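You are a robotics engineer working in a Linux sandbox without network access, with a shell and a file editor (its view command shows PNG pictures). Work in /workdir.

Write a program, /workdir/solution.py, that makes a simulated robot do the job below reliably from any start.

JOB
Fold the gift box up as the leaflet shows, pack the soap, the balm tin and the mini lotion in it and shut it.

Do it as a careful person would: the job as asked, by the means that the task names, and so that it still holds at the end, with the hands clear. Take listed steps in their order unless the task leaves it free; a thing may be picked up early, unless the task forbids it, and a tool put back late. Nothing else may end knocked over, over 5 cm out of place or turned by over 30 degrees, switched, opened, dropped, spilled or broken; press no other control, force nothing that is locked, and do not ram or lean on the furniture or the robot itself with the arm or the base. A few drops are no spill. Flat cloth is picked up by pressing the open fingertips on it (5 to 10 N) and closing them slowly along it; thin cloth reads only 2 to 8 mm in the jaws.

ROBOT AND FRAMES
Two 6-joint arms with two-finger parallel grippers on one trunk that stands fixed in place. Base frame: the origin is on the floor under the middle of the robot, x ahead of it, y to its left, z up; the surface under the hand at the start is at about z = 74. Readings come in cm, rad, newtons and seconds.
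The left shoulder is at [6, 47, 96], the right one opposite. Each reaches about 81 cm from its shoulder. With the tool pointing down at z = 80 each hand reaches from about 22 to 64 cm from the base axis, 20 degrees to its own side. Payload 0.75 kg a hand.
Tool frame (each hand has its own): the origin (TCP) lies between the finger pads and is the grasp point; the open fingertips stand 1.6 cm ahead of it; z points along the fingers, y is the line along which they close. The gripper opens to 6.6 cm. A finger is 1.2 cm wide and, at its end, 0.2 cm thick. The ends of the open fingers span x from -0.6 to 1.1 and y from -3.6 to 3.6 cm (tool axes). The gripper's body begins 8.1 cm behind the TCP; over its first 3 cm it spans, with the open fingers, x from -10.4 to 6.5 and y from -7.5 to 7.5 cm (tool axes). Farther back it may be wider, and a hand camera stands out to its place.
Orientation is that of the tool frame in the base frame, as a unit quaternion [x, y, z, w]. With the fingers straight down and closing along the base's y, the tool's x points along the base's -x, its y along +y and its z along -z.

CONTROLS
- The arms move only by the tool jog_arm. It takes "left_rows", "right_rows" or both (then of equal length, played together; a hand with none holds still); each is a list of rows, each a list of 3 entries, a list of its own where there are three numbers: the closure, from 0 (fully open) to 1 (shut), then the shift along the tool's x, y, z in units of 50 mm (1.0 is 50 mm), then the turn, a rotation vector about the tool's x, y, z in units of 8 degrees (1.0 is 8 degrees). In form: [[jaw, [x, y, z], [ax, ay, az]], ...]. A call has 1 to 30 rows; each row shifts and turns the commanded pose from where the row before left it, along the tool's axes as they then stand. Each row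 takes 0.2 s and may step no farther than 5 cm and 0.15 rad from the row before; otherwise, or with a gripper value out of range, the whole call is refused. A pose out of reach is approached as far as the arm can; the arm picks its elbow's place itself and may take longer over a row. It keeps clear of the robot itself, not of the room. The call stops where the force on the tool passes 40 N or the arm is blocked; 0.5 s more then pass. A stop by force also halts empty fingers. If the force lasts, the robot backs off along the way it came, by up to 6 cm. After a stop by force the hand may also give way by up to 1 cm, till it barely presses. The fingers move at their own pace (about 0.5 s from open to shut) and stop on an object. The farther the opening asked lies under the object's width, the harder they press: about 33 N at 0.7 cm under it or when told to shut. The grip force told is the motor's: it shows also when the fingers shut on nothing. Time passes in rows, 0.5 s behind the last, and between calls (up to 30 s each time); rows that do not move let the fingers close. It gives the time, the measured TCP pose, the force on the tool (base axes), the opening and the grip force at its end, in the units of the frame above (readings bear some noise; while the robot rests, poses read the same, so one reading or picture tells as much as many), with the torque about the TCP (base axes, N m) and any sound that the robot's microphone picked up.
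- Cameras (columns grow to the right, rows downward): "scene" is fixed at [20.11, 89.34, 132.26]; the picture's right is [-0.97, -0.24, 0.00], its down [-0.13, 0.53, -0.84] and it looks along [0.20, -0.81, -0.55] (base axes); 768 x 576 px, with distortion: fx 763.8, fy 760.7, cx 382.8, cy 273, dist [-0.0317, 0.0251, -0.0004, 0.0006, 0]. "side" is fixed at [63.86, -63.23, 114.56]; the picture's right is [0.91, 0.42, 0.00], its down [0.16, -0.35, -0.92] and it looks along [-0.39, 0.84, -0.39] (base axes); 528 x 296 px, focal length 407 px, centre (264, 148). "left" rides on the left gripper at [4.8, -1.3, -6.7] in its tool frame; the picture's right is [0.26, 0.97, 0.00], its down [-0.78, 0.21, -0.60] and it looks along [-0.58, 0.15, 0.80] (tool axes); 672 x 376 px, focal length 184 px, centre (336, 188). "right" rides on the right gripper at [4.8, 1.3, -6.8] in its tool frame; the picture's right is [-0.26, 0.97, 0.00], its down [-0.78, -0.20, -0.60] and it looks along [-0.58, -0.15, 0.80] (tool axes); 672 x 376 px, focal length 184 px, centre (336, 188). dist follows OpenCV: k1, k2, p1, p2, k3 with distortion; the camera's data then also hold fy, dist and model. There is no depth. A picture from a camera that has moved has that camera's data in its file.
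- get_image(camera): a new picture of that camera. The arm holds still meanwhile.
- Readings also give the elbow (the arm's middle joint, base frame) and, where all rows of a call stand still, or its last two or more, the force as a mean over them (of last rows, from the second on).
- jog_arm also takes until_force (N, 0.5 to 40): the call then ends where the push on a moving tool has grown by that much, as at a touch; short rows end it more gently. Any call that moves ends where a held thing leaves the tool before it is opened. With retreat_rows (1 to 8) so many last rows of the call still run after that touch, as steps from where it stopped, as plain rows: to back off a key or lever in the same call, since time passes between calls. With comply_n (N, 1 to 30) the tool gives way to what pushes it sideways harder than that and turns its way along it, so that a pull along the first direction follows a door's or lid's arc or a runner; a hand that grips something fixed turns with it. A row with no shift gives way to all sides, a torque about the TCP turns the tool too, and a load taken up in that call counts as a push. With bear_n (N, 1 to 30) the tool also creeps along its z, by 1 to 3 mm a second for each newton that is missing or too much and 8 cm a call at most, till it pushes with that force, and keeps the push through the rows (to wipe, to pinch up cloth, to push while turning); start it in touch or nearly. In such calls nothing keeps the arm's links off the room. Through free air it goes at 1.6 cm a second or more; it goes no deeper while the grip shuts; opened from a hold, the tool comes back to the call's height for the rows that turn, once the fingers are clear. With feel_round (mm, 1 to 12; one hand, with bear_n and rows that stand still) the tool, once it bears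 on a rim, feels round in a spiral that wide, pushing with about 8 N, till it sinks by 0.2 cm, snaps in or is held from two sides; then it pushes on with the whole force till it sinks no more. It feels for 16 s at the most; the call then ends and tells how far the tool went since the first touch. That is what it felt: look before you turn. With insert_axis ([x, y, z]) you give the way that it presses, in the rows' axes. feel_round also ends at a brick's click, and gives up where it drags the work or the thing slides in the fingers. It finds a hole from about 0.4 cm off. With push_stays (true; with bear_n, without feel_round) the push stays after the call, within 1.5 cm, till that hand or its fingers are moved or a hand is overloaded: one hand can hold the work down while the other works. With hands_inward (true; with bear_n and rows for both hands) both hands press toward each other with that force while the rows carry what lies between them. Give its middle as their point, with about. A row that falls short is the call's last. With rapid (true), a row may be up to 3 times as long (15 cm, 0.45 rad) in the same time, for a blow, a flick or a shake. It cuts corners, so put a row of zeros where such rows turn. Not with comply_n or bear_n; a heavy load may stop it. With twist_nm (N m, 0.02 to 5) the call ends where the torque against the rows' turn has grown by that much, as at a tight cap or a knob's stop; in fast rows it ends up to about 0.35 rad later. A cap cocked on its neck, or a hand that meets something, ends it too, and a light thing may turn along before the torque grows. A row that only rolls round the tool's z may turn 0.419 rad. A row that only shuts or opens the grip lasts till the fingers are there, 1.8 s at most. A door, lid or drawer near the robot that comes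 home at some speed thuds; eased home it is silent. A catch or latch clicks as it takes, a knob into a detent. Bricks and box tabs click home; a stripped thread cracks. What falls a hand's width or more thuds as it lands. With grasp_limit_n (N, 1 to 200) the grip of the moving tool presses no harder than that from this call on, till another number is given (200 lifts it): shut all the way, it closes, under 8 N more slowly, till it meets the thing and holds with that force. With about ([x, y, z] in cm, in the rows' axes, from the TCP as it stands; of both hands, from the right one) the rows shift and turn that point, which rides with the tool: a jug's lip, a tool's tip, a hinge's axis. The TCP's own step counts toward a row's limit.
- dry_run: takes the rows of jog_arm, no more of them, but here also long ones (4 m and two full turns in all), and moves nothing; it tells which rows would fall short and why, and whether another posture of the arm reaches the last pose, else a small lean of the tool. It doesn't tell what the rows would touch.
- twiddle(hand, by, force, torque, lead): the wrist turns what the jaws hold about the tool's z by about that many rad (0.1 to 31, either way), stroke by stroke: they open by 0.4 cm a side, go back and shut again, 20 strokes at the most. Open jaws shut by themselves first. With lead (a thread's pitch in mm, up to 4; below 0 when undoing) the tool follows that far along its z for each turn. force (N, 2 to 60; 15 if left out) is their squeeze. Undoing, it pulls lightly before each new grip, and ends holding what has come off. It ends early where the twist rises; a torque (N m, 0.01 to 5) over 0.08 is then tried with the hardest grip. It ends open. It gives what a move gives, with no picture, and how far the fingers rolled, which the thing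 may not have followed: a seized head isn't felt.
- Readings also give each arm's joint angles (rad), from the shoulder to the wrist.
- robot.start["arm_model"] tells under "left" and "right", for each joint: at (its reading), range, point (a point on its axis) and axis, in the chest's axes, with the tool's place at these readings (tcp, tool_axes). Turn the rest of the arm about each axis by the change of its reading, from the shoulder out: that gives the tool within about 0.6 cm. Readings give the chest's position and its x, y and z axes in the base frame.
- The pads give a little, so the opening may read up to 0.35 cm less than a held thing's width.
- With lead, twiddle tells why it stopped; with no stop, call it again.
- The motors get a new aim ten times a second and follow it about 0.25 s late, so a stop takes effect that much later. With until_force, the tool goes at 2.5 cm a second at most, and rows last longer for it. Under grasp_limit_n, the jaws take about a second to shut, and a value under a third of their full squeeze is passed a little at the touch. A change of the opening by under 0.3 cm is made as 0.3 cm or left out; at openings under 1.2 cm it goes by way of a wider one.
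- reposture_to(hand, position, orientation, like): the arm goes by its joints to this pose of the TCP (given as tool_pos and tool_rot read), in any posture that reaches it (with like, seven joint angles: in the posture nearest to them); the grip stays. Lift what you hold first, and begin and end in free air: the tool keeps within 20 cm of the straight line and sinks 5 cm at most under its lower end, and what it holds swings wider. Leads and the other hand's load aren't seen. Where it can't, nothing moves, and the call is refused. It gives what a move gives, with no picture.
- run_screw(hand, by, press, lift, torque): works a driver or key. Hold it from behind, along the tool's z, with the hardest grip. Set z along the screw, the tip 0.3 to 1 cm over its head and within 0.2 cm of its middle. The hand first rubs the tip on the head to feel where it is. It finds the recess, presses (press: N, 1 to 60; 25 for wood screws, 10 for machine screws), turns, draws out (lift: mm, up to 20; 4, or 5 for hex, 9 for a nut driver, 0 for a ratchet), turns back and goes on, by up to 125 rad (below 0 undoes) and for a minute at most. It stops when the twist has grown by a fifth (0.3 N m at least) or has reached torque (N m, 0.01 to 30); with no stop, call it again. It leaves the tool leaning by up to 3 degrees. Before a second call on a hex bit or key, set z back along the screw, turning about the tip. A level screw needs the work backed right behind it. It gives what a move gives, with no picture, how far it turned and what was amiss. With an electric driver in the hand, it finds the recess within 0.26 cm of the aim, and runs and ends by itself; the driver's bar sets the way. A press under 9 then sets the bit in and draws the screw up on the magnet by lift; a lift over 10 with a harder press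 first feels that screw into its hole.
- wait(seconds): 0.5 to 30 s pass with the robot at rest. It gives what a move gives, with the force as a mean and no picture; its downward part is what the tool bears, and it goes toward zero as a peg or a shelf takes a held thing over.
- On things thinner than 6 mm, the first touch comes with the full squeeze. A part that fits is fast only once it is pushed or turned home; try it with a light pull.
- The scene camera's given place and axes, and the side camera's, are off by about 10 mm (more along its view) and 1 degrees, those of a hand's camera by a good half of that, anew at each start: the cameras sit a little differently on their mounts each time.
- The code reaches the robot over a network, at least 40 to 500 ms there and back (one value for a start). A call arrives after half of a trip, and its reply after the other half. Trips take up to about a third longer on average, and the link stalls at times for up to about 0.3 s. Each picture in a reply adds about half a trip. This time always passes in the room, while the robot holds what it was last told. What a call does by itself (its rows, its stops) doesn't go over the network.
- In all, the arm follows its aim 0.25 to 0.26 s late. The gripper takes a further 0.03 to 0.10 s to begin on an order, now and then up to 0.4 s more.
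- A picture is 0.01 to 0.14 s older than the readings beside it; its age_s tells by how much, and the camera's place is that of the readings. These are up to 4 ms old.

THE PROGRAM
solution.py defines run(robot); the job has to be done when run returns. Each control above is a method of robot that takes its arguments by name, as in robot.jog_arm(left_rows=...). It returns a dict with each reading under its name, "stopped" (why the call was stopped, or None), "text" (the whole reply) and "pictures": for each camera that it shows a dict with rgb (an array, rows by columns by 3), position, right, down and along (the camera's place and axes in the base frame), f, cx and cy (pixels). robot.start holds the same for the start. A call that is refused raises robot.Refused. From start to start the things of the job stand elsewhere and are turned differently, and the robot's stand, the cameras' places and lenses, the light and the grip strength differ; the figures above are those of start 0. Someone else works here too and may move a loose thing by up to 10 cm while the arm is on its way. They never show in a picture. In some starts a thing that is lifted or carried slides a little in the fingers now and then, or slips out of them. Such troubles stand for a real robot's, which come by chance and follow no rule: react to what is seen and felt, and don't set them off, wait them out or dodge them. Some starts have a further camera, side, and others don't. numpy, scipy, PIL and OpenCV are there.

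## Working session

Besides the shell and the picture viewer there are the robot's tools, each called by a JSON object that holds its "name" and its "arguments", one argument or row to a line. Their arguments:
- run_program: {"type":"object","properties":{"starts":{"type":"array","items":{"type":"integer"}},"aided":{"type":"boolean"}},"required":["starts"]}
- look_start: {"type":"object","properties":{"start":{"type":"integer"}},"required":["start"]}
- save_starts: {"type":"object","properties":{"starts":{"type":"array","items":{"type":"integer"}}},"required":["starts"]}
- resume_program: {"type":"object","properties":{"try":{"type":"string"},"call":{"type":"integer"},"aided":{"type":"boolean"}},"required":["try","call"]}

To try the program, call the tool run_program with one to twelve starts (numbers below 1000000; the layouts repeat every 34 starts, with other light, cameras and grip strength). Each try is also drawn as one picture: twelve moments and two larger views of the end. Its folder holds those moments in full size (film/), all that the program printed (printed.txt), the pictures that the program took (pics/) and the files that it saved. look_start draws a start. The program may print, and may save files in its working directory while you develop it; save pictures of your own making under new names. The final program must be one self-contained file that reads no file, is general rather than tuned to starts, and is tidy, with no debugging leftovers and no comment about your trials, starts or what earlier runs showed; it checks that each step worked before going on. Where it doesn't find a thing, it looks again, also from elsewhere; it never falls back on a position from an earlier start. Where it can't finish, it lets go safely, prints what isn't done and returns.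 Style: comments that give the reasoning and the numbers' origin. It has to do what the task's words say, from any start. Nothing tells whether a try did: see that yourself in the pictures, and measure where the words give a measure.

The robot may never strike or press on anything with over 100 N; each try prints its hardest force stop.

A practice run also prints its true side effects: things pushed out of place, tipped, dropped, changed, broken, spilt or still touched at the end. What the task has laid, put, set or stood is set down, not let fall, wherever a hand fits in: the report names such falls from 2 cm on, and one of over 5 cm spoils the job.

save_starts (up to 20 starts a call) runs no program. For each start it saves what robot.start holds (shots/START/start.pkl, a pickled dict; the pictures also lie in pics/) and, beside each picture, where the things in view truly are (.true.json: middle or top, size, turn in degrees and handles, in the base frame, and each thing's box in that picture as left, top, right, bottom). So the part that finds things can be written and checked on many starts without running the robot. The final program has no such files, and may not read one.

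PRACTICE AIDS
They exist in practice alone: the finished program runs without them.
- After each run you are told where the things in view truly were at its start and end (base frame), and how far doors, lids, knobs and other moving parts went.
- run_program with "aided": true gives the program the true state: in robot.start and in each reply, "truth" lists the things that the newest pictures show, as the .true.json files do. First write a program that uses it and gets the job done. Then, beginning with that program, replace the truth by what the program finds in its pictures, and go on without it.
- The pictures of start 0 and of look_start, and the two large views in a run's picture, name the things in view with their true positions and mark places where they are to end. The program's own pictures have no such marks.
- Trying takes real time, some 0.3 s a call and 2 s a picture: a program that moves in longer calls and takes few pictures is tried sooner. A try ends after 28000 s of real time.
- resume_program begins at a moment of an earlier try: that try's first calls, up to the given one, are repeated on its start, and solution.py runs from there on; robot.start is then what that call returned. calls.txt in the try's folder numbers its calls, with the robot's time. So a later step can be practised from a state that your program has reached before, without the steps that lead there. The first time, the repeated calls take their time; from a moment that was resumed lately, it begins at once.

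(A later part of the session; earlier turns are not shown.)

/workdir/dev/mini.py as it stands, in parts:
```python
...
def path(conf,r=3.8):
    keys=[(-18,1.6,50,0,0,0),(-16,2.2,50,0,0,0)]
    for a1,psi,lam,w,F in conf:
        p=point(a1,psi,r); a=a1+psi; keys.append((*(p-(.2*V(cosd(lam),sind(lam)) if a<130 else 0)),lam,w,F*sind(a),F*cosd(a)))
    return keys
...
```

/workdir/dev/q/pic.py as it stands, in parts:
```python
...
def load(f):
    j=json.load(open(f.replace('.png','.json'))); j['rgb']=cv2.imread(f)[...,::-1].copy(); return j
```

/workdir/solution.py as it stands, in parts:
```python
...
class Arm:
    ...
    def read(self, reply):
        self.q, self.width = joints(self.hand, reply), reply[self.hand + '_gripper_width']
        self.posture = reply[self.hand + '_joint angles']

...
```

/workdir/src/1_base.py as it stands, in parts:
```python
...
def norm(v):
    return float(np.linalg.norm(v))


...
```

View /workdir/runs/097_start331/film.png

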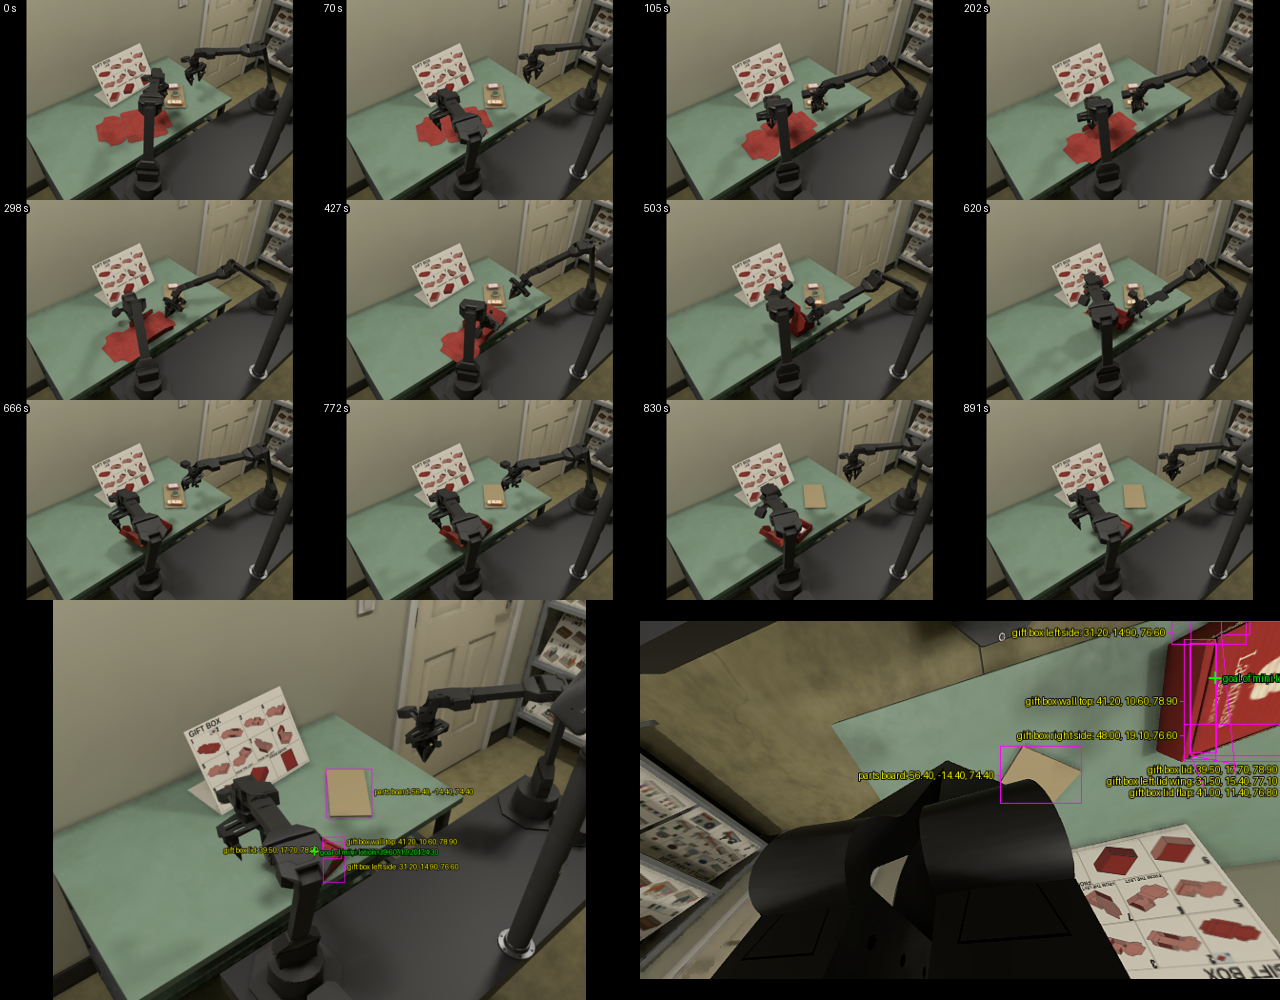

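```bash
cd /workdir && grep -n -E "^(--|==)" runs/097_start322/log.txt | cut -c1-100; grep -n -E "BUMPED|OFF" runs/097_start322/log.txt | cut -c1-260
```

```text
1:== #0 t=0 survey
3:== #40 t=59 place_blank
4:-- #40 t=59 try: the blank does not slide into reach
9:-- #49 t=73 try: the blank does not slide into reach
14:== #58 t=83 raise_sides
15:-- #58 t=83 try: the far side does not stay folded
22:-- #69 t=102 try: the far side does not stay folded
23:-- #69 t=102 try: the blank does not slide into reach
41:-- #103 t=184 try: the near side does not stay folded
47:-- #111 t=197 try: the near side does not stay folded
54:-- #120 t=207 try: the near side does not stay folded
61:-- #129 t=218 try: the near side does not stay folded
75:== #150 t=269 fold_ears
76:-- #150 t=269 try: the far back ear does not stay folded
83:-- #164 t=310 try: the near back ear does not stay folded
89:-- #173 t=333 try: the near front ear does not stay folded
95:-- #182 t=354 try: the far front ear does not stay folded
101:== #191 t=378 crease_front
102:-- #191 t=378 try: the front wall does not stay folded
114:-- #210 t=426 try: the front wall does not stay folded
126:== #228 t=468 roll_front
127:-- #228 t=468 try: the front wall does not lock
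139:== #248 t=510 raise_back
140:-- #248 t=510 try: the back wall does not stay folded
149:== #265 t=553 fold_lid_tabs
150:-- #265 t=553 try: the far wing does not stay folded
158:-- #279 t=601 try: the near wing does not stay folded
164:-- #291 t=657 try: the flap does not stay folded
172:== #305 t=686 pack
173:-- #305 t=686 pack soap
174:-- #305 t=686 try: the box does not stay in place
195:-- #348 t=747 pack tin
213:-- #386 t=792 pack lotion
236:== #428 t=856 shut
238:-- #432 t=861 try: the lid is not shut
252:-- #453 t=912 try: the lid is not shut
266:== #474 t=964 clear
166:#295 LOOK LSLSLS at 41.9,13.5,4.4 fw=90 wt=88 iw=92 bw=41 f=-5 fs=89 ffe=90 fbe=87 gw=87 ns=89 nfe=90 nbe=86 nw=85 OFF f+5 | 0.2,-0.0,-0.4 bw=40 fbe=86 ffe=90 fs=89 gw=88? f=-10 fw=90 iw=94 nbe=86 nfe=90 ns=89 nw=86? wt=86
265:#474 LOOK LSLSLS at 38.9,16.4,13.8 bw=81 l=93 OFF bw-6 f-38 | -0.0,0.2,-0.8 bw=87 fbe=89 ffe=90? fs=89 gw=88 f=87 fw=89? iw=94? l=92 nbe=89 nfe=90? ns=89 nw=88 wt=85
```

```bash
cd /workdir && sed -n '41,74p;101,126p;236,267p' runs/097_start322/log.txt | cut -c1-230
```

```text
-- #103 t=184 try: the near side does not stay folded
#106 butt<pry l -13.4,-4.7,-0.1 e 0.5,-0.2,0.0 F -0,-1,2 | -0.0,0.1,-0.5 fbe=-6 ffe=-6 fs=85  
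#107 butt<pry l -13.9,-4.7,-0.3 e -0.5,0.0,-0.1 F -8,2,6 w5.45 | -0.0,0.1,-0.5 fbe=-6 ffe=-6 fs=85  
#108 pry<act2 l -9.8,-3.5,1.9 e 3.2,1.3,0.4 F 1,0,-1 w5.36 r -1.1,-6.0,0.2 e -0.3,0.1,-0.1 F 6,-1,28 w0.00 | 0.1,0.1,-0.5 fbe=-6 ffe=-6 fs=85  
#109 pry<act2 l -13.8,-4.6,0.7 e 0.4,0.1,0.2 F 1,-3,-2 r -1.1,-6.0,0.1 e -0.3,0.1,-0.1 F -0,1,26 w0.00 | 0.1,0.1,-0.5 fbe=-6 ffe=-6 fs=85  
#111 LOOK SLSLSL at 40.5,19.7,6.7 ns=-1  | -0.0,0.3,-0.7 fbe=-6 ffe=-6 fs=85
-- #111 t=197 try: the near side does not stay folded
#114 butt<pry l -13.8,-4.5,-0.2 e 0.1,0.0,-0.0 F -4,8,11 | -0.0,0.3,-0.7 fbe=-6 ffe=-6 fs=85  
#115 butt<pry l -14.0,-4.6,-0.3 e -0.2,-0.1,-0.1 F -10,3,6 w4.86 | 0.1,0.2,-0.7 fbe=-6 ffe=-6 fs=85  
#116 pry<act2 l -13.0,-4.6,1.2 e -0.1,0.0,0.0 F -12,-3,-3 w4.87 r -1.1,-5.8,0.2 e -0.2,0.1,-0.1 F 12,7,23 w0.00 | 0.1,0.2,-0.7 fbe=-6 ffe=-6 fs=85 ns=15  
#117 pry<act2 l -9.9,-3.4,1.6 e 3.0,1.2,0.3 F 0,1,-2 w4.69 | 0.1,0.2,-0.7 fbe=-6 ffe=-6 fs=85  
#118 pry<act2 l -13.5,-4.4,0.7 e 0.4,0.2,0.2 F 3,-2,-2 r -1.1,-5.9,0.2 e -0.2,0.1,-0.0 F 0,2,24 w0.00 | 0.1,0.2,-0.7 fbe=-6 ffe=-6 fs=85  
#120 LOOK SLSLSL at 40.6,19.7,6.6 ns=-0  | -0.0,0.2,-0.6 fbe=-6 ffe=-6 fs=85
-- #120 t=207 try: the near side does not stay folded
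#123 butt<pry l -13.7,-4.5,-0.1 e 0.2,0.0,0.0 F -3,9,12 | -0.0,0.2,-0.6 fbe=-6 ffe=-6 fs=85  
#124 butt<pry l -14.0,-4.6,-0.3 e -0.4,-0.1,-0.1 F -6,3,5 w4.99 | -0.0,0.2,-0.6 fbe=-6 ffe=-6 fs=85  
#125 pry<act2 l -13.1,-4.7,0.8 e 0.0,-0.1,-0.2 F -12,-1,-3 w5.15 r -1.1,-5.9,0.2 e -0.1,0.0,-0.0 F 6,0,25 w0.00 | -0.0,0.2,-0.6 fbe=-6 ffe=-6 fs=85 ns=11  
#126 pry<act2 l -13.0,-4.6,1.1 e -0.0,-0.0,-0.2 F -12,-2,-4 w5.09 | 0.1,0.2,-0.6 fbe=-6 ffe=-6 fs=85 ns=15  
#127 pry<act2 l -14.1,-5.0,0.7 e -0.0,-0.4,0.2 F 1,-3,-3 r -1.1,-5.9,0.1 e -0.1,-0.0,-0.2 F -2,-2,26 w0.00 | 0.1,0.2,-0.6 fbe=-6 ffe=-6 fs=85  
#129 LOOK SLSLSL at 40.7,19.6,6.6 ns=2  | -0.0,0.2,-0.6 fbe=-6 ffe=-6 fs=85
-- #129 t=218 try: the near side does not stay folded
#132 butt<pry l -13.5,-4.4,-0.2 e 0.3,0.1,-0.1 F -1,2,5 | -0.0,0.2,-0.6 fbe=-6 ffe=-6 fs=85  
#133 butt<pry l -13.9,-4.5,-0.3 e -0.3,-0.1,-0.0 F -12,8,15 w5.28 | -0.0,0.2,-0.6 fbe=-6 ffe=-6 fs=85  
#134 pry<act2 l -13.0,-4.4,1.3 e -0.1,0.1,-0.4 F -12,-1,-2 w5.32 r -1.1,-5.9,0.1 e -0.1,-0.0,-0.2 F 10,4,26 w0.00 | 0.1,0.2,-0.6 fbe=-6 ffe=-6 fs=85 ns=20  
#135 pry<act2 l -12.7,-4.5,1.9 e -0.2,0.1,-0.4 F -12,-1,-0 w5.32 | 0.1,0.2,-0.6 fbe=-6 ffe=-6 fs=85 ns=27  
#136 pry<act2 l -13.7,-4.6,1.2 e 0.3,-0.0,0.1 F 1,-2,-3 r -1.1,-5.9,0.2 e -0.0,-0.0,-0.1 F -2,-1,27 w0.00 | 0.1,0.2,-0.6 fbe=-6 ffe=-6 fs=85 ns=10  
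#138 LOOK SLSLSL at 40.7,19.7,6.6 ns=9  | -0.0,0.2,-0.6 fbe=-6 ffe=-6 fs=85 ns=10
#141 butt<scoop l -13.8,2.1,-0.1 e 0.0,0.1,0.0 F -3,3,4 | -0.0,0.2,-0.6 fbe=-6? ffe=-6 fs=85 ns=10  
#142 butt<scoop l -13.7,2.3,-0.3 e 0.1,0.2,-0.1 F -8,4,7 w4.67 | 0.1,0.1,-0.6 fbe=-6? ffe=-6 fs=84 ns=10  
#143 scoop<act2 l -9.9,2.1,3.6 e 0.1,0.1,0.2 F -4,-1,-3 w4.58 | 0.2,0.1,-0.6 fbe=-6? ffe=-6 fs=84 ns=71  
#145 LOOK Sl!Sl!Sl! at 40.8,19.7,5.7 ns=71  | 0.1,0.1,0.3 fbe=-6? ffe=-6 fs=84 ns=71
#146 overbend<act2 l -5.4,2.3,2.5 e 0.2,0.3,-0.1 F -9,3,11 w4.60 | 0.1,0.1,-0.7 fbe=-6 ffe=-6 fs=84 nbe=-10 nfe=-10 ns=140  
#148 overbend<act2 l -9.3,1.8,9.1 e 0.1,0.3,0.1 F 0,1,-3 w4.53 | 0.2,0.1,-0.7 fbe=-6 ffe=-6 fs=84 nbe=-8 nfe=-8 ns=86  
#150 LOOK Sl!SLSL at 41.0,19.6,5.3 ns=86  | -0.0,0.2,-0.3 fbe=-6 ffe=-6 fs=84 nbe=-8 nfe=-8 ns=86
== #191 t=378 crease_front
-- #191 t=378 try: the front wall does not stay folded
#196 pinch<act2 l -9.0,-0.1,1.9 e -0.1,-0.1,-0.0 F -2,1,2 w0.18 | -0.3,0.0,-0.2 fbe=86 ffe=86 fs=85 nbe=86 nfe=87 ns=86  
#197 slide<act2 l -9.0,-0.3,2.1 e -0.1,-0.3,0.2 F -2,2,0 w0.18 | -0.4,-0.0,0.0 fbe=86 ffe=86 fs=85 nbe=86 nfe=87 ns=86  
#200 hold<act2 r 5.4,-15.1,-0.1 e -0.1,0.2,-0.3 F -4,-3,19 w0.00 | -0.3,-0.1,-1.0 fbe=86 ffe=86 fs=85 nbe=86 nfe=87 ns=86  
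#201 swing<act2 l -9.3,-6.9,7.7 e -0.4,-0.2,0.4 F -5,6,3 w0.20 | -0.3,-2.9,0.0 T53 fbe=86 ffe=86 fs=85 fw=48 nbe=86 nfe=86 ns=89 wt=3  
#203 swing<act2 l -9.1,-2.4,5.7 e -0.2,-0.0,0.1 F 0,-2,-4 w0.19 | -0.2,-0.3,-1.0 T16 fbe=86 ffe=85 fs=85 fw=15 nbe=86 nfe=86 ns=88  
#204 act2<crease_front r 5.6,-17.9,10.9 e 0.1,0.1,-0.1 F 5,6,-0 w0.00 | 0.1,-0.4,-1.0 T15 fbe=86 ffe=85 fs=85 fw=19 nbe=86 nfe=86 ns=86  
#205 swing<act2 l -8.8,-1.0,2.7 e 0.1,-1.0,0.8 F -0,-3,6 w0.28 | 0.0,-0.4,-3.0 fbe=86 ffe=85 fs=85 fw=20 nbe=86 nfe=86 ns=84  
#206 act2<crease_front l -8.8,-1.0,2.7 e 0.1,-1.0,0.8 F -0,-1,11 w0.19 r -5.9,-27.3,14.3 e 0.4,-0.0,0.3 F 3,3,-2 w0.00 | 0.0,-0.4,-3.0 fbe=86 ffe=85 fs=85 fw=20 nbe=86 nfe=86 ns=85  
#207 slide<act2 l -8.3,-0.5,2.7 e 0.6,-0.5,0.8 F 0,4,9 w0.18 | 0.4,0.7,0.0 fbe=86 ffe=85 fs=85 fw=20 nbe=86 nfe=86 ns=85  
#208 act2<crease_front l -9.0,-0.0,9.2 e -0.1,-0.0,0.2 F 1,0,-2 w3.28 | 0.4,0.7,0.0 fbe=86 ffe=85 fs=85 fw=20 nbe=86 nfe=86 ns=84  
#210 LOOK SLSLSL at 38.7,13.0,12.8 fw=19  | 0.2,0.1,0.2 fbe=86 ffe=85 fs=85 fw=20 nbe=86 nfe=86 ns=84
-- #210 t=426 try: the front wall does not stay folded
#214 pinch<act2 l -8.9,0.0,1.8 e 0.0,0.0,-0.1 F -0,1,1 w0.18 | -0.1,0.0,-0.8 fbe=86 ffe=85 fs=85 fw=20 nbe=86 nfe=86 ns=85  
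#215 slide<act2 l -9.0,0.0,2.0 e -0.1,0.0,0.1 F 1,-1,-3 w0.18 | -0.4,-0.1,0.0 T1 fbe=86 ffe=85 fs=85 fw=20 nbe=86 nfe=86 ns=85  
#218 hold<act2 r 5.6,-15.4,-0.0 e 0.1,-0.1,-0.3 F -2,-4,18 w0.00 | -0.5,-0.2,-1.0 T1 fbe=86 ffe=85 fs=85 nbe=86 nfe=86 ns=85  
#219 swing<act2 l -9.5,-6.5,7.5 e -0.6,0.2,0.2 F -9,10,5 w0.19 | -0.5,-4.8,0.0 T71 fbe=86 ffe=87 fs=84 fw=71 nbe=86 nfe=88 ns=88  
#221 swing<act2 l -9.4,-2.1,5.5 e -0.5,0.2,-0.1 F -2,-0,0 w0.18 | -0.6,-1.3,-1.0 T34 fbe=86 ffe=85 fs=84 fw=34 nbe=86 nfe=86 ns=87  
#222 act2<crease_front r 5.2,-17.9,10.9 e -0.3,0.1,-0.1 F 4,5,-1 w0.00 | -0.1,-1.2,0.0 T34 fbe=86 ffe=85 fs=84 fw=34 nbe=86 nfe=86 ns=86  
#223 swing<act2 l -8.9,-0.1,1.9 e -0.0,-0.1,-0.0 F 0,-1,2 w0.26 | -0.3,-0.5,-2.0 T2 fbe=86 ffe=85 fs=84 fw=34 nbe=86 nfe=86 ns=86  
#224 act2<crease_front l -9.0,0.0,1.9 e -0.1,0.0,0.0 F 1,1,3 w0.18 r -6.3,-26.8,14.1 e -0.0,0.5,0.1 F 3,3,-2 w0.00 | -0.4,-0.3,-1.0 T2 fbe=86 ffe=85 fs=84 fw=34 nbe=86 nfe=86 ns=86  
#225 slide<act2 l -8.5,-0.2,1.9 e 0.4,-0.2,-0.0 F -1,5,6 w0.18 | 0.3,-0.2,0.0 T1 fbe=86 ffe=85 fs=84 fw=34 nbe=86 nfe=86 ns=86  
#226 act2<crease_front l -8.8,-0.0,8.8 e 0.1,-0.0,-0.2 F -1,0,-1 w3.28 | 0.3,-0.2,0.0 fbe=86 ffe=85 fs=84? fw=34 nbe=86 nfe=86 ns=86  
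#228 LOOK SLSLSL at 38.8,12.2,12.9 fw=33  | 0.0,0.1,0.1 fbe=86 ffe=85 fs=84? fw=34 nbe=86 nfe=86 ns=86
== #228 t=468 roll_front
== #428 t=856 shut
#432 LOOK LSLSLS at 38.5,16.5,13.5 fw=91 wt=88 iw=92 bw=40 f=58 fs=89 ffe=90 fbe=87 gw=88 ns=89 nfe=90 nbe=87 nw=86  | 0.1,0.0,-0.5 bw=39 fbe=86 ffe=90? fs=89 gw=88 f=59 fw=89? iw=94? nbe=86 nfe=90? ns=89 nw=86 wt=85
-- #432 t=861 try: the lid is not shut
#435 lower_lid<act2 l -0.1,20.8,8.4 e -0.1,-0.2,-0.1 F 1,0,1 | 0.1,0.0,-0.5 bw=39 fbe=86 ffe=90? fs=89 gw=88 f=59 fw=89? iw=94 nbe=86 nfe=90? ns=89 nw=86 wt=85?  
#438 lower_lid<act2 r 0.0,-6.4,4.9 e 0.0,0.2,-0.1 F -5,-6,21 w0.00 | 0.1,0.0,-0.5 bw=39? fbe=86? ffe=90 fs=89 gw=88 f=59 fw=91 iw=94 nbe=86? nfe=91 ns=89 nw=86 wt=85  
#439 lower_lid<act2 l -0.0,3.1,8.3 e -0.0,0.2,0.1 F -2,1,5 r 0.0,-6.4,4.9 e 0.0,0.2,-0.1 F -1,-1,19 w0.00 | 0.1,0.1,-0.5 bw=90 fbe=90 ffe=90 fs=89? gw=88? f=58 fw=90 iw=94 l=47 nbe=90 nfe=91 ns=89? nw=86 wt=85  
#440 lower_lid<act2 r 0.3,-9.7,7.4 e 0.3,0.3,0.4 F 5,3,-1 w0.00 | 0.1,0.1,-0.5 bw=90 fbe=90 ffe=90 fs=89? gw=88? f=58 fw=89 iw=94 l=48 nbe=90 nfe=90 ns=89? nw=86 wt=85  
#441 tuck_flap<act2 l -0.0,2.9,7.6 e -0.0,0.3,-0.1 F -2,2,5 r 0.2,-10.7,11.4 e 0.2,0.3,0.4 F 4,3,-2 w0.00 | 0.1,0.1,-0.5 bw=90 fbe=90 ffe=90? fs=89 gw=88 f=58 fw=89 iw=94? l=55 nbe=90 nfe=90? ns=89 nw=87 wt=85  
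#442 tuck_flap<act2 r -0.1,-7.0,11.2 e -0.1,0.1,0.1 F -6,-3,1 w0.00 | 0.1,0.1,-0.5 bw=90 fbe=90 ffe=90? fs=89? gw=88 f=58 fw=89 iw=94 l=56 nbe=90 nfe=90 ns=89? nw=87 wt=85  
#443 tuck_flap<act2 l -0.1,2.5,7.5 e -0.1,-0.1,-0.2 F -1,5,2 r -0.8,-3.8,8.2 e -0.8,0.6,-0.3 F -6,-7,2 w0.00 | 0.1,0.0,-0.5 bw=90 fbe=90 ffe=90 fs=89? gw=88? f=122 fw=89 iw=94 l=58 nbe=90 nfe=90 ns=89? nw=87 wt=85  
#444 tuck_flap<act2 l -0.1,1.9,6.6 e -0.1,-0.2,0.3 F -3,8,8 r -1.1,-3.9,6.5 e -1.1,1.5,0.2 F 4,1,-4 w0.00 | 0.2,-0.1,-0.5 bw=90 fbe=90 ffe=90 fs=89? gw=88? f=135 fw=89 iw=94 l=69 nbe=90 nfe=90 ns=89? nw=87 wt=85  
#445 tuck_flap<act2 l -0.1,1.8,6.5 e -0.1,-0.2,0.1 F -1,1,6 r -0.2,-3.2,9.0 e -0.2,0.3,0.0 F -5,-5,1 w0.00 | 0.3,-0.2,-0.5 bw=90 fbe=90 ffe=90? fs=89? gw=88 f=95 fw=89 iw=94 l=72 nbe=90 nfe=90 ns=89? nw=87 wt=85  
#446 tuck_flap<act2 r -0.1,-3.3,8.2 e -0.1,0.5,0.4 F 1,2,1 w0.00 | 0.3,-0.2,-0.5 bw=90 fbe=90 ffe=90? fs=89? gw=88 f=95 fw=89 iw=94 l=72 nbe=90 nfe=90 ns=89? nw=87 wt=85  
#447 press_lid<act2 l -0.3,3.0,8.2 e -0.3,-0.1,0.3 F 2,-1,-3 r 0.1,-2.7,8.0 e 0.1,1.6,2.9 F 2,6,13 w0.00 | 0.3,-0.2,-0.5 bw=90 fbe=90 ffe=90 fs=89? gw=88? f=95 fw=89 iw=94 l=72 nbe=90 nfe=90 ns=89? nw=87 wt=85  
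#449 press_lid<act2 l -0.3,5.9,13.9 e -0.3,0.1,-0.1 F -0,-0,-2 r -0.3,-3.7,11.7 e -0.2,0.2,-0.3 F 1,-1,-1 w0.00 | 0.3,-0.2,-0.5 bw=83 fbe=90? ffe=90 fs=89? gw=88 f=74 fw=89 iw=94 l=62 nbe=89 nfe=90 ns=89? nw=87 wt=85  
#453 LOOK l!SLSLS at 38.7,16.4,13.5 bw=51 l=42  | 0.2,0.0,-0.5 bw=51 fbe=87 ffe=90? fs=89 gw=88 f=74 fw=89? iw=94? l=42 nbe=86 nfe=90? ns=89 nw=86 wt=85
-- #453 t=912 try: the lid is not shut
#456 lower_lid<act2 l 0.1,11.8,6.1 e 0.1,-0.1,0.1 F -2,2,2 | 0.2,0.0,-0.5 bw=51 fbe=87 ffe=90? fs=89 gw=88 f=74 fw=89? iw=94 l=42 nbe=86 nfe=90? ns=89 nw=86 wt=85  
#459 lower_lid<act2 r -0.3,-6.4,4.8 e -0.3,0.1,-0.2 F -0,-1,19 w0.00 | 0.2,0.0,-0.5 bw=51 fbe=87 ffe=90 fs=89? gw=88 f=74? fw=90 iw=94 l=42 nbe=86 nfe=91 ns=89 nw=86? wt=85  
#460 lower_lid<act2 l -0.0,3.2,7.9 e -0.0,0.2,-0.3 F -2,2,3 r -0.2,-6.4,4.9 e -0.2,0.2,-0.0 F -4,-5,22 w0.00 | 0.2,0.1,-0.5 bw=83 fbe=89 ffe=90 fs=89? gw=88? f=74 fw=91 iw=94 l=61 nbe=89 nfe=91 ns=89? nw=87 wt=85  
#461 lower_lid<act2 r 0.3,-9.7,7.4 e 0.3,0.3,0.4 F 5,4,-3 w0.00 | 0.2,0.1,-0.5 bw=84 fbe=89 ffe=90 fs=89? gw=88? f=74 fw=89 iw=94 l=62 nbe=89 nfe=90 ns=89? nw=87 wt=85  
#462 tuck_flap<act2 l -0.0,2.9,7.5 e -0.0,0.3,-0.2 F -2,2,4 r 0.2,-10.8,11.5 e 0.2,0.2,0.5 F 5,4,-2 w0.00 | 0.2,0.1,-0.5 bw=84 fbe=89 ffe=90? fs=89 gw=88 f=74 fw=89 iw=94? l=66 nbe=89 nfe=90? ns=89 nw=87 wt=85  
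#463 tuck_flap<act2 r -0.1,-7.1,10.4 e -0.1,-0.2,-0.0 F -5,-4,1 w0.00 | 0.2,0.1,-0.5 bw=84 fbe=89 ffe=90? fs=89? gw=88 f=74 fw=89 iw=94 l=66 nbe=89 nfe=90 ns=89? nw=87 wt=85  
#464 tuck_flap<act2 l -0.1,2.5,7.5 e -0.1,-0.1,-0.2 F -1,4,2 r -0.4,-3.8,8.4 e -0.4,0.6,-0.1 F -6,-7,1 w0.00 | 0.2,0.2,-0.5 bw=84 fbe=89 ffe=90 fs=89? gw=88? f=116 fw=89 iw=94 l=68 nbe=89 nfe=90 ns=89? nw=87 wt=85  
#465 tuck_flap<act2 l -0.0,1.8,6.6 e -0.0,-0.2,0.2 F -3,4,5 r -1.0,-3.9,6.2 e -1.0,1.5,-0.1 F 6,2,-3 w0.00 | 0.2,0.2,-0.5 bw=86 fbe=89 ffe=90 fs=89? gw=88? f=130 fw=89 iw=94 l=77 nbe=89 nfe=90 ns=89? nw=87 wt=85  
#466 tuck_flap<act2 l -0.0,1.8,6.6 e -0.0,-0.2,0.2 F -1,-0,4 r -0.3,-3.4,9.1 e -0.3,0.1,0.1 F -6,-5,1 w0.00 | 0.2,0.2,-0.5 bw=86 fbe=89 ffe=90? fs=89? gw=88 f=92 fw=89 iw=94 l=78 nbe=89 nfe=90 ns=89? nw=87 wt=85  
#467 tuck_flap<act2 r -0.1,-3.4,8.1 e -0.1,0.4,0.3 F 2,1,0 w0.00 | 0.2,0.2,-0.5 bw=86 fbe=89 ffe=90? fs=89? gw=88 f=92 fw=89 iw=94 l=78 nbe=89 nfe=90 ns=89? nw=87 wt=85  
#468 press_lid<act2 l -0.3,2.9,8.2 e -0.3,-0.1,0.4 F 2,-2,-2 r 0.1,-4.1,5.3 e 0.1,0.3,0.3 F 1,2,3 w0.00 | 0.2,0.2,-0.5 bw=87 fbe=89 ffe=90 fs=89? gw=88? f=88 fw=89 iw=94 l=91 nbe=89 nfe=90 ns=89? nw=88 wt=85  
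#470 press_lid<act2 l -0.3,5.8,14.0 e -0.3,0.0,-0.0 F 0,-1,-2 r -0.0,-3.9,11.4 e 0.1,-0.0,-0.6 F -0,0,-2 w0.00 | 0.2,0.2,-0.5 bw=87 fbe=89? ffe=90 fs=89? gw=88? f=87 fw=89 iw=94 l=92 nbe=89 nfe=90 ns=89 nw=88 wt=85  
#474 LOOK LSLSLS at 38.9,16.4,13.8 bw=81 l=93 OFF bw-6 f-38 | -0.0,0.2,-0.8 bw=87 fbe=89 ffe=90? fs=89 gw=88 f=87 fw=89? iw=94? l=92 nbe=89 nfe=90? ns=89 nw=88 wt=85
== #474 t=964 clear
FINISHED t=970 -0.0,0.2,-0.8 bw=87 fbe=89 ffe=90? fs=89 gw=88 f=87 fw=89? iw=94? l=92 nbe=89 nfe=90? ns=89 nw=88 wt=85
```

```bash
cd /workdir && cp -r src dev/src_0421 && dev/mk final && awk 'length > 120 {print FILENAME": "FNR": "length}' src/*.py; python3 - <<'E'
import ast,re,collections
s=open('/workdir/solution.py').read(); t=ast.parse(s)
names=collections.Counter(re.findall(r'[A-Za-z_][A-Za-z_0-9]*',s))
for n in ast.walk(t):
    if isinstance(n,(ast.FunctionDef,ast.ClassDef)) and names[n.name]<2: print('unused def',n.name)
    if isinstance(n,ast.Name) and isinstance(n.ctx,ast.Store) and names[n.id]<2: print('unused name',n.id)
# unused locals / args
for f in ast.walk(t):
    if isinstance(f,ast.FunctionDef):
        st={n.id for n in ast.walk(f) if isinstance(n,ast.Name) and isinstance(n.ctx,ast.Store)}|{a.arg for a in f.args.args}
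        ld={n.id for n in ast.walk(f) if isinstance(n,ast.Name) and isinstance(n.ctx,ast.Load)}
        u=st-ld-{'_','self'}
        if u: print(f.name,u)
print(len(s.split('\n')),len(s))
E
python3 -m pyflakes solution.py 2>&1 | head; ls start0/pics; ls dev dev/q
```

```text
src/4_folding.py: 151: 121
src/5_job.py: 162: 122
2077 103577
python3.13: No module named pyflakes
000_left.json
000_left.png
000_right.json
000_right.png
000_scene.json
000_scene.png
000_side.json
000_side.png
dev:
L
a4.py
a5.py
a6.py
a7.py
a8.py
cal1.py
cal2.py
camfit.py
debug.py
e1.py
e10.py
e11.py
e12.py
e13.py
e14.py
e15.py
e16.py
e17.py
e18.py
e19.py
e2.py
e20.py
e21.py
e22.py
e23.py
e24.py
e25.py
e26.py
e27.py
e28.py
e3.py
e4.py
e5.py
e6.py
e7.py
e8.py
e9.py
geom.py
geom2.py
goods.py
grid.py
gtest.py
kin.py
leaf.py
leaflets.json
lg
lib0.py
lib1.py
lib2.py
lib3.py
ls
mall
maps.py
mini.py
mk
mk.sh
mk2.sh
mock.py
mock2.py
msum.py
opt.py
p2.py
p3.py
p4.py
p5.py
p6.py
p7.py
pk
prim.py
q
relook.py
sim.py
src_0421
src_after_slip
src_before_slip
sum
t
vis.py
x_b.py
x_c.py
x_draw.py
x_drop.py
x_f.py
x_lotion.py
x_nudge.py
x_pry.py
x_push.py
x_seat.py
x_shut.py
x_slip.py
x_tip.py

dev/q:
allfit.py
body.py
cams.py
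cover.py
crop.py
ev.py
ex1.py
gs.py
hue.py
lidfit.py
pic.py
pry.py
reach.py
scat.py
show.py
vm.py
```

```bash
cd /workdir && find . /tmp -iname "*leaf*" -not -path "./runs/*" | head; ls *.png 2>/dev/null | head -20; du -sh runs; df -h . | tail -1
```

```text
./dev/leaflets.json
./dev/leaf.py
./tests/leafpos.py
./pics/leaf.png
12G	runs
/dev/vda        252G   14G   69G  17% /find: ‘/tmp/bash_tool_501aa691-64df-4370-a196-5c6539b84777’: Permission denied
```

View /workdir/pics/leaf.png

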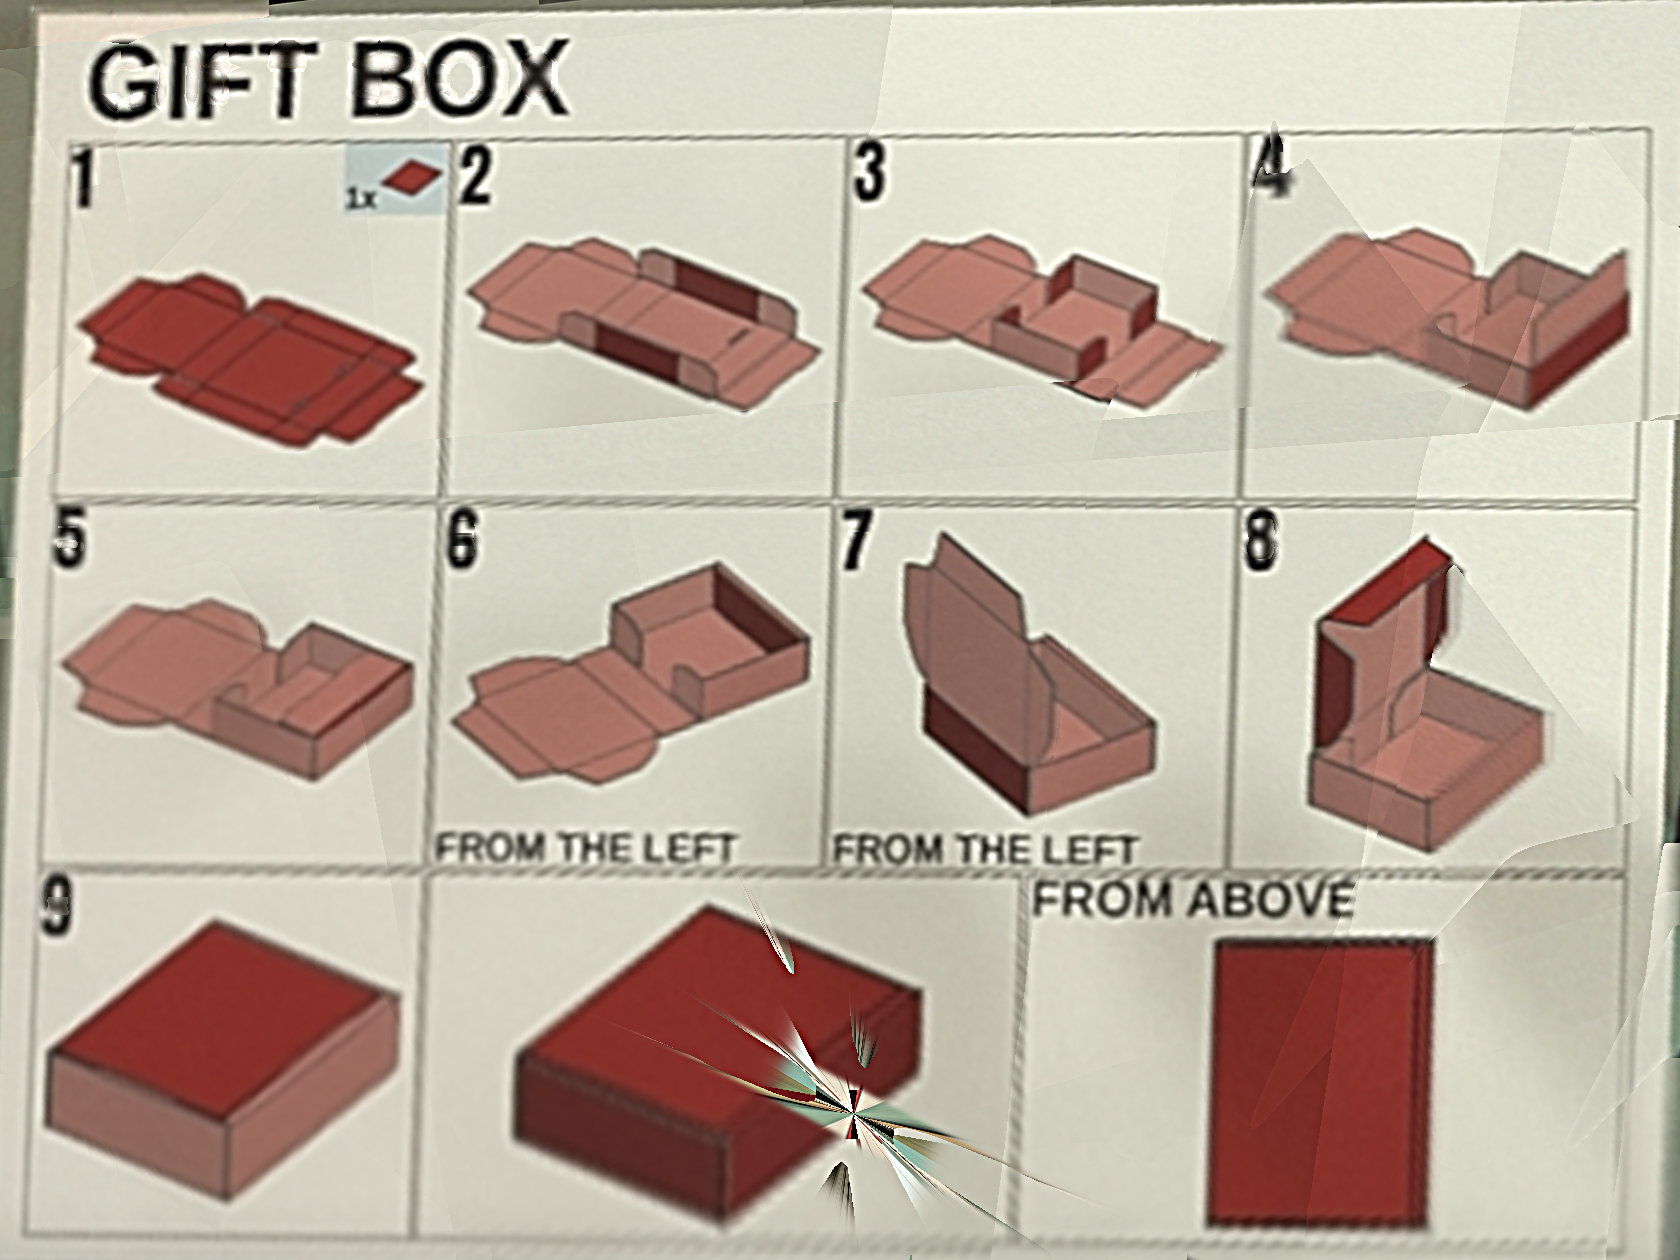

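```bash
cd /workdir && grep -c CHECK runs/09[1-7]*/log.txt | grep -v ":0"; python3 - <<'E'
import glob,pickle,re,numpy as np,os
# goods or the box that jumped between two saved states while untouched
n=0
for d in sorted(glob.glob('runs/0[789]*_start*')):
    ws=sorted(glob.glob(d+'/w*.pkl'),key=lambda f:int(re.findall(r'w(\d+)',os.path.basename(f))[0]))
    if len(ws)<10: continue
    n+=1; prev={}
    for w in ws:
        try: S=pickle.load(open(w,'rb'))
        except Exception as e: continue
        T=S['D']['T']
        for g in ('soap','tin','lotion','parts_board'):
            if g in T:
                c=np.array(T[g]['centre'])
                if g in prev and np.linalg.norm(c-prev[g])>0.8 and not (abs(c[2]-75.35)<0.15 and c[1]>8): print(d,os.path.basename(w),S['D']['step'],g,prev[g],c)
                prev[g]=c
print(n)
E
```

```text
runs/096_start220/log.txt:3
runs/097_start209/log.txt:2
runs/097_start304/log.txt:4
runs/097_start308/log.txt:3
runs/097_start322/log.txt:3
runs/097_start331/log.txt:4
runs/097_start342/log.txt:2
runs/097_start349/log.txt:3
runs/097_start351/log.txt:2
runs/097_start360/log.txt:4
49
```

```bash
cd /workdir && cat dev/sum; ls runs/097_start322 | grep -v -E "^(ex|g|w|b)[0-9]"; head -c 600 runs/097_start322/calls.txt
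```

```text
#!/usr/bin/env python3
"""sum RUNPREFIX: what was not plain sailing"""
import sys,glob,re,collections
for r in sorted(glob.glob('/workdir/runs/'+sys.argv[1]+'*')):
    L=open(r+'/log.txt').read().split('\n'); out=[]; tries=collections.Counter(); looks=collections.Counter()
    for l in L:
        if l.startswith('cal'): out.append('cal '+l.split()[1])
        elif l.startswith('-- ') and 'try:' in l: tries[re.sub(r'^the | does not.*| is not.*','',l.split('try: ')[1])]+=1
        elif ' LOOK ' in l or ' CHECK ' in l:
            f=l.split()[2]; last=re.findall(r'[SL]|[sl]!',f)[-2:]; looks['/'.join(sorted(last,key=str.lower))]+=1
            if len(re.findall(r'[SL]|[sl]!',f))>6 or all('!' in x for x in last): out.append(' '.join(l.split()[:3]))
            off=[o for o in re.findall(r' ([a-z]+[+-]\d+)',l.split('|')[0].partition('OFF')[2]) if abs(int(re.search(r'[+-]\d+',o)[0]))>7 and o[:2] not in ('wt','iw') and not (o[0]=='f' and o[1]=='-' and ' l=9' in l)]
            if off: out.append(l.split()[0]+' OFF '+' '.join(off))
        elif 'BUMP' in l: out.append(' '.join(l.split()[:2])+' BUMP '+re.sub(r'stopped in | \(the readings.*|; the comm.*','',l.split('BUMPED ')[1])[:70])
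        elif 'thud' in l: out.append(' '.join(l.split()[:2])+' thud')
        elif l.startswith('STOP'): out.append(l[:200])
        elif l.startswith('FINI'): out.append(' '.join(w for w in l.split() if w.startswith(('FINI','t=','bw','l=','wt','f='))))
    print('##',r[-12:],{k:v for k,v in tries.items() if v>(3 if k=='blank' else 2 if k=='box' else 1)},{k:v for k,v in looks.items() if k!='L/S'}); print('   '+'; '.join(o for o in out if o!='cal SLLLLLLLLRRRRRRRRS'))
calls.txt
film
film.png
log.txt
pics
printed.txt
solution.py
1 0.8 s reposture_to
2 1.8 s jog_arm
3 2.6 s reposture_to
4 5.0 s jog_arm
5 5.0 s get_image
6 8.2 s jog_arm
7 8.2 s get_image
8 12.1 s jog_arm
9 12.2 s get_image
10 13.9 s jog_arm
11 13.9 s get_image
12 16.8 s jog_arm
13 16.9 s get_image
14 21.6 s jog_arm
15 21.7 s get_image
16 24.8 s jog_arm
17 24.8 s get_image
18 27.9 s jog_arm
19 28.0 s get_image
20 31.5 s jog_arm
21 31.6 s get_image
22 34.0 s jog_arm
23 35.8 s jog_arm
24 35.9 s get_image
25 37.6 s jog_arm
26 37.7 s get_image
27 41.4 s jog_arm
28 41.4 s get_image
29 42.7 s jog_arm
30 42.8 s get_image
31 44.3 s jog_arm
32 44.3 s get_image
33
```

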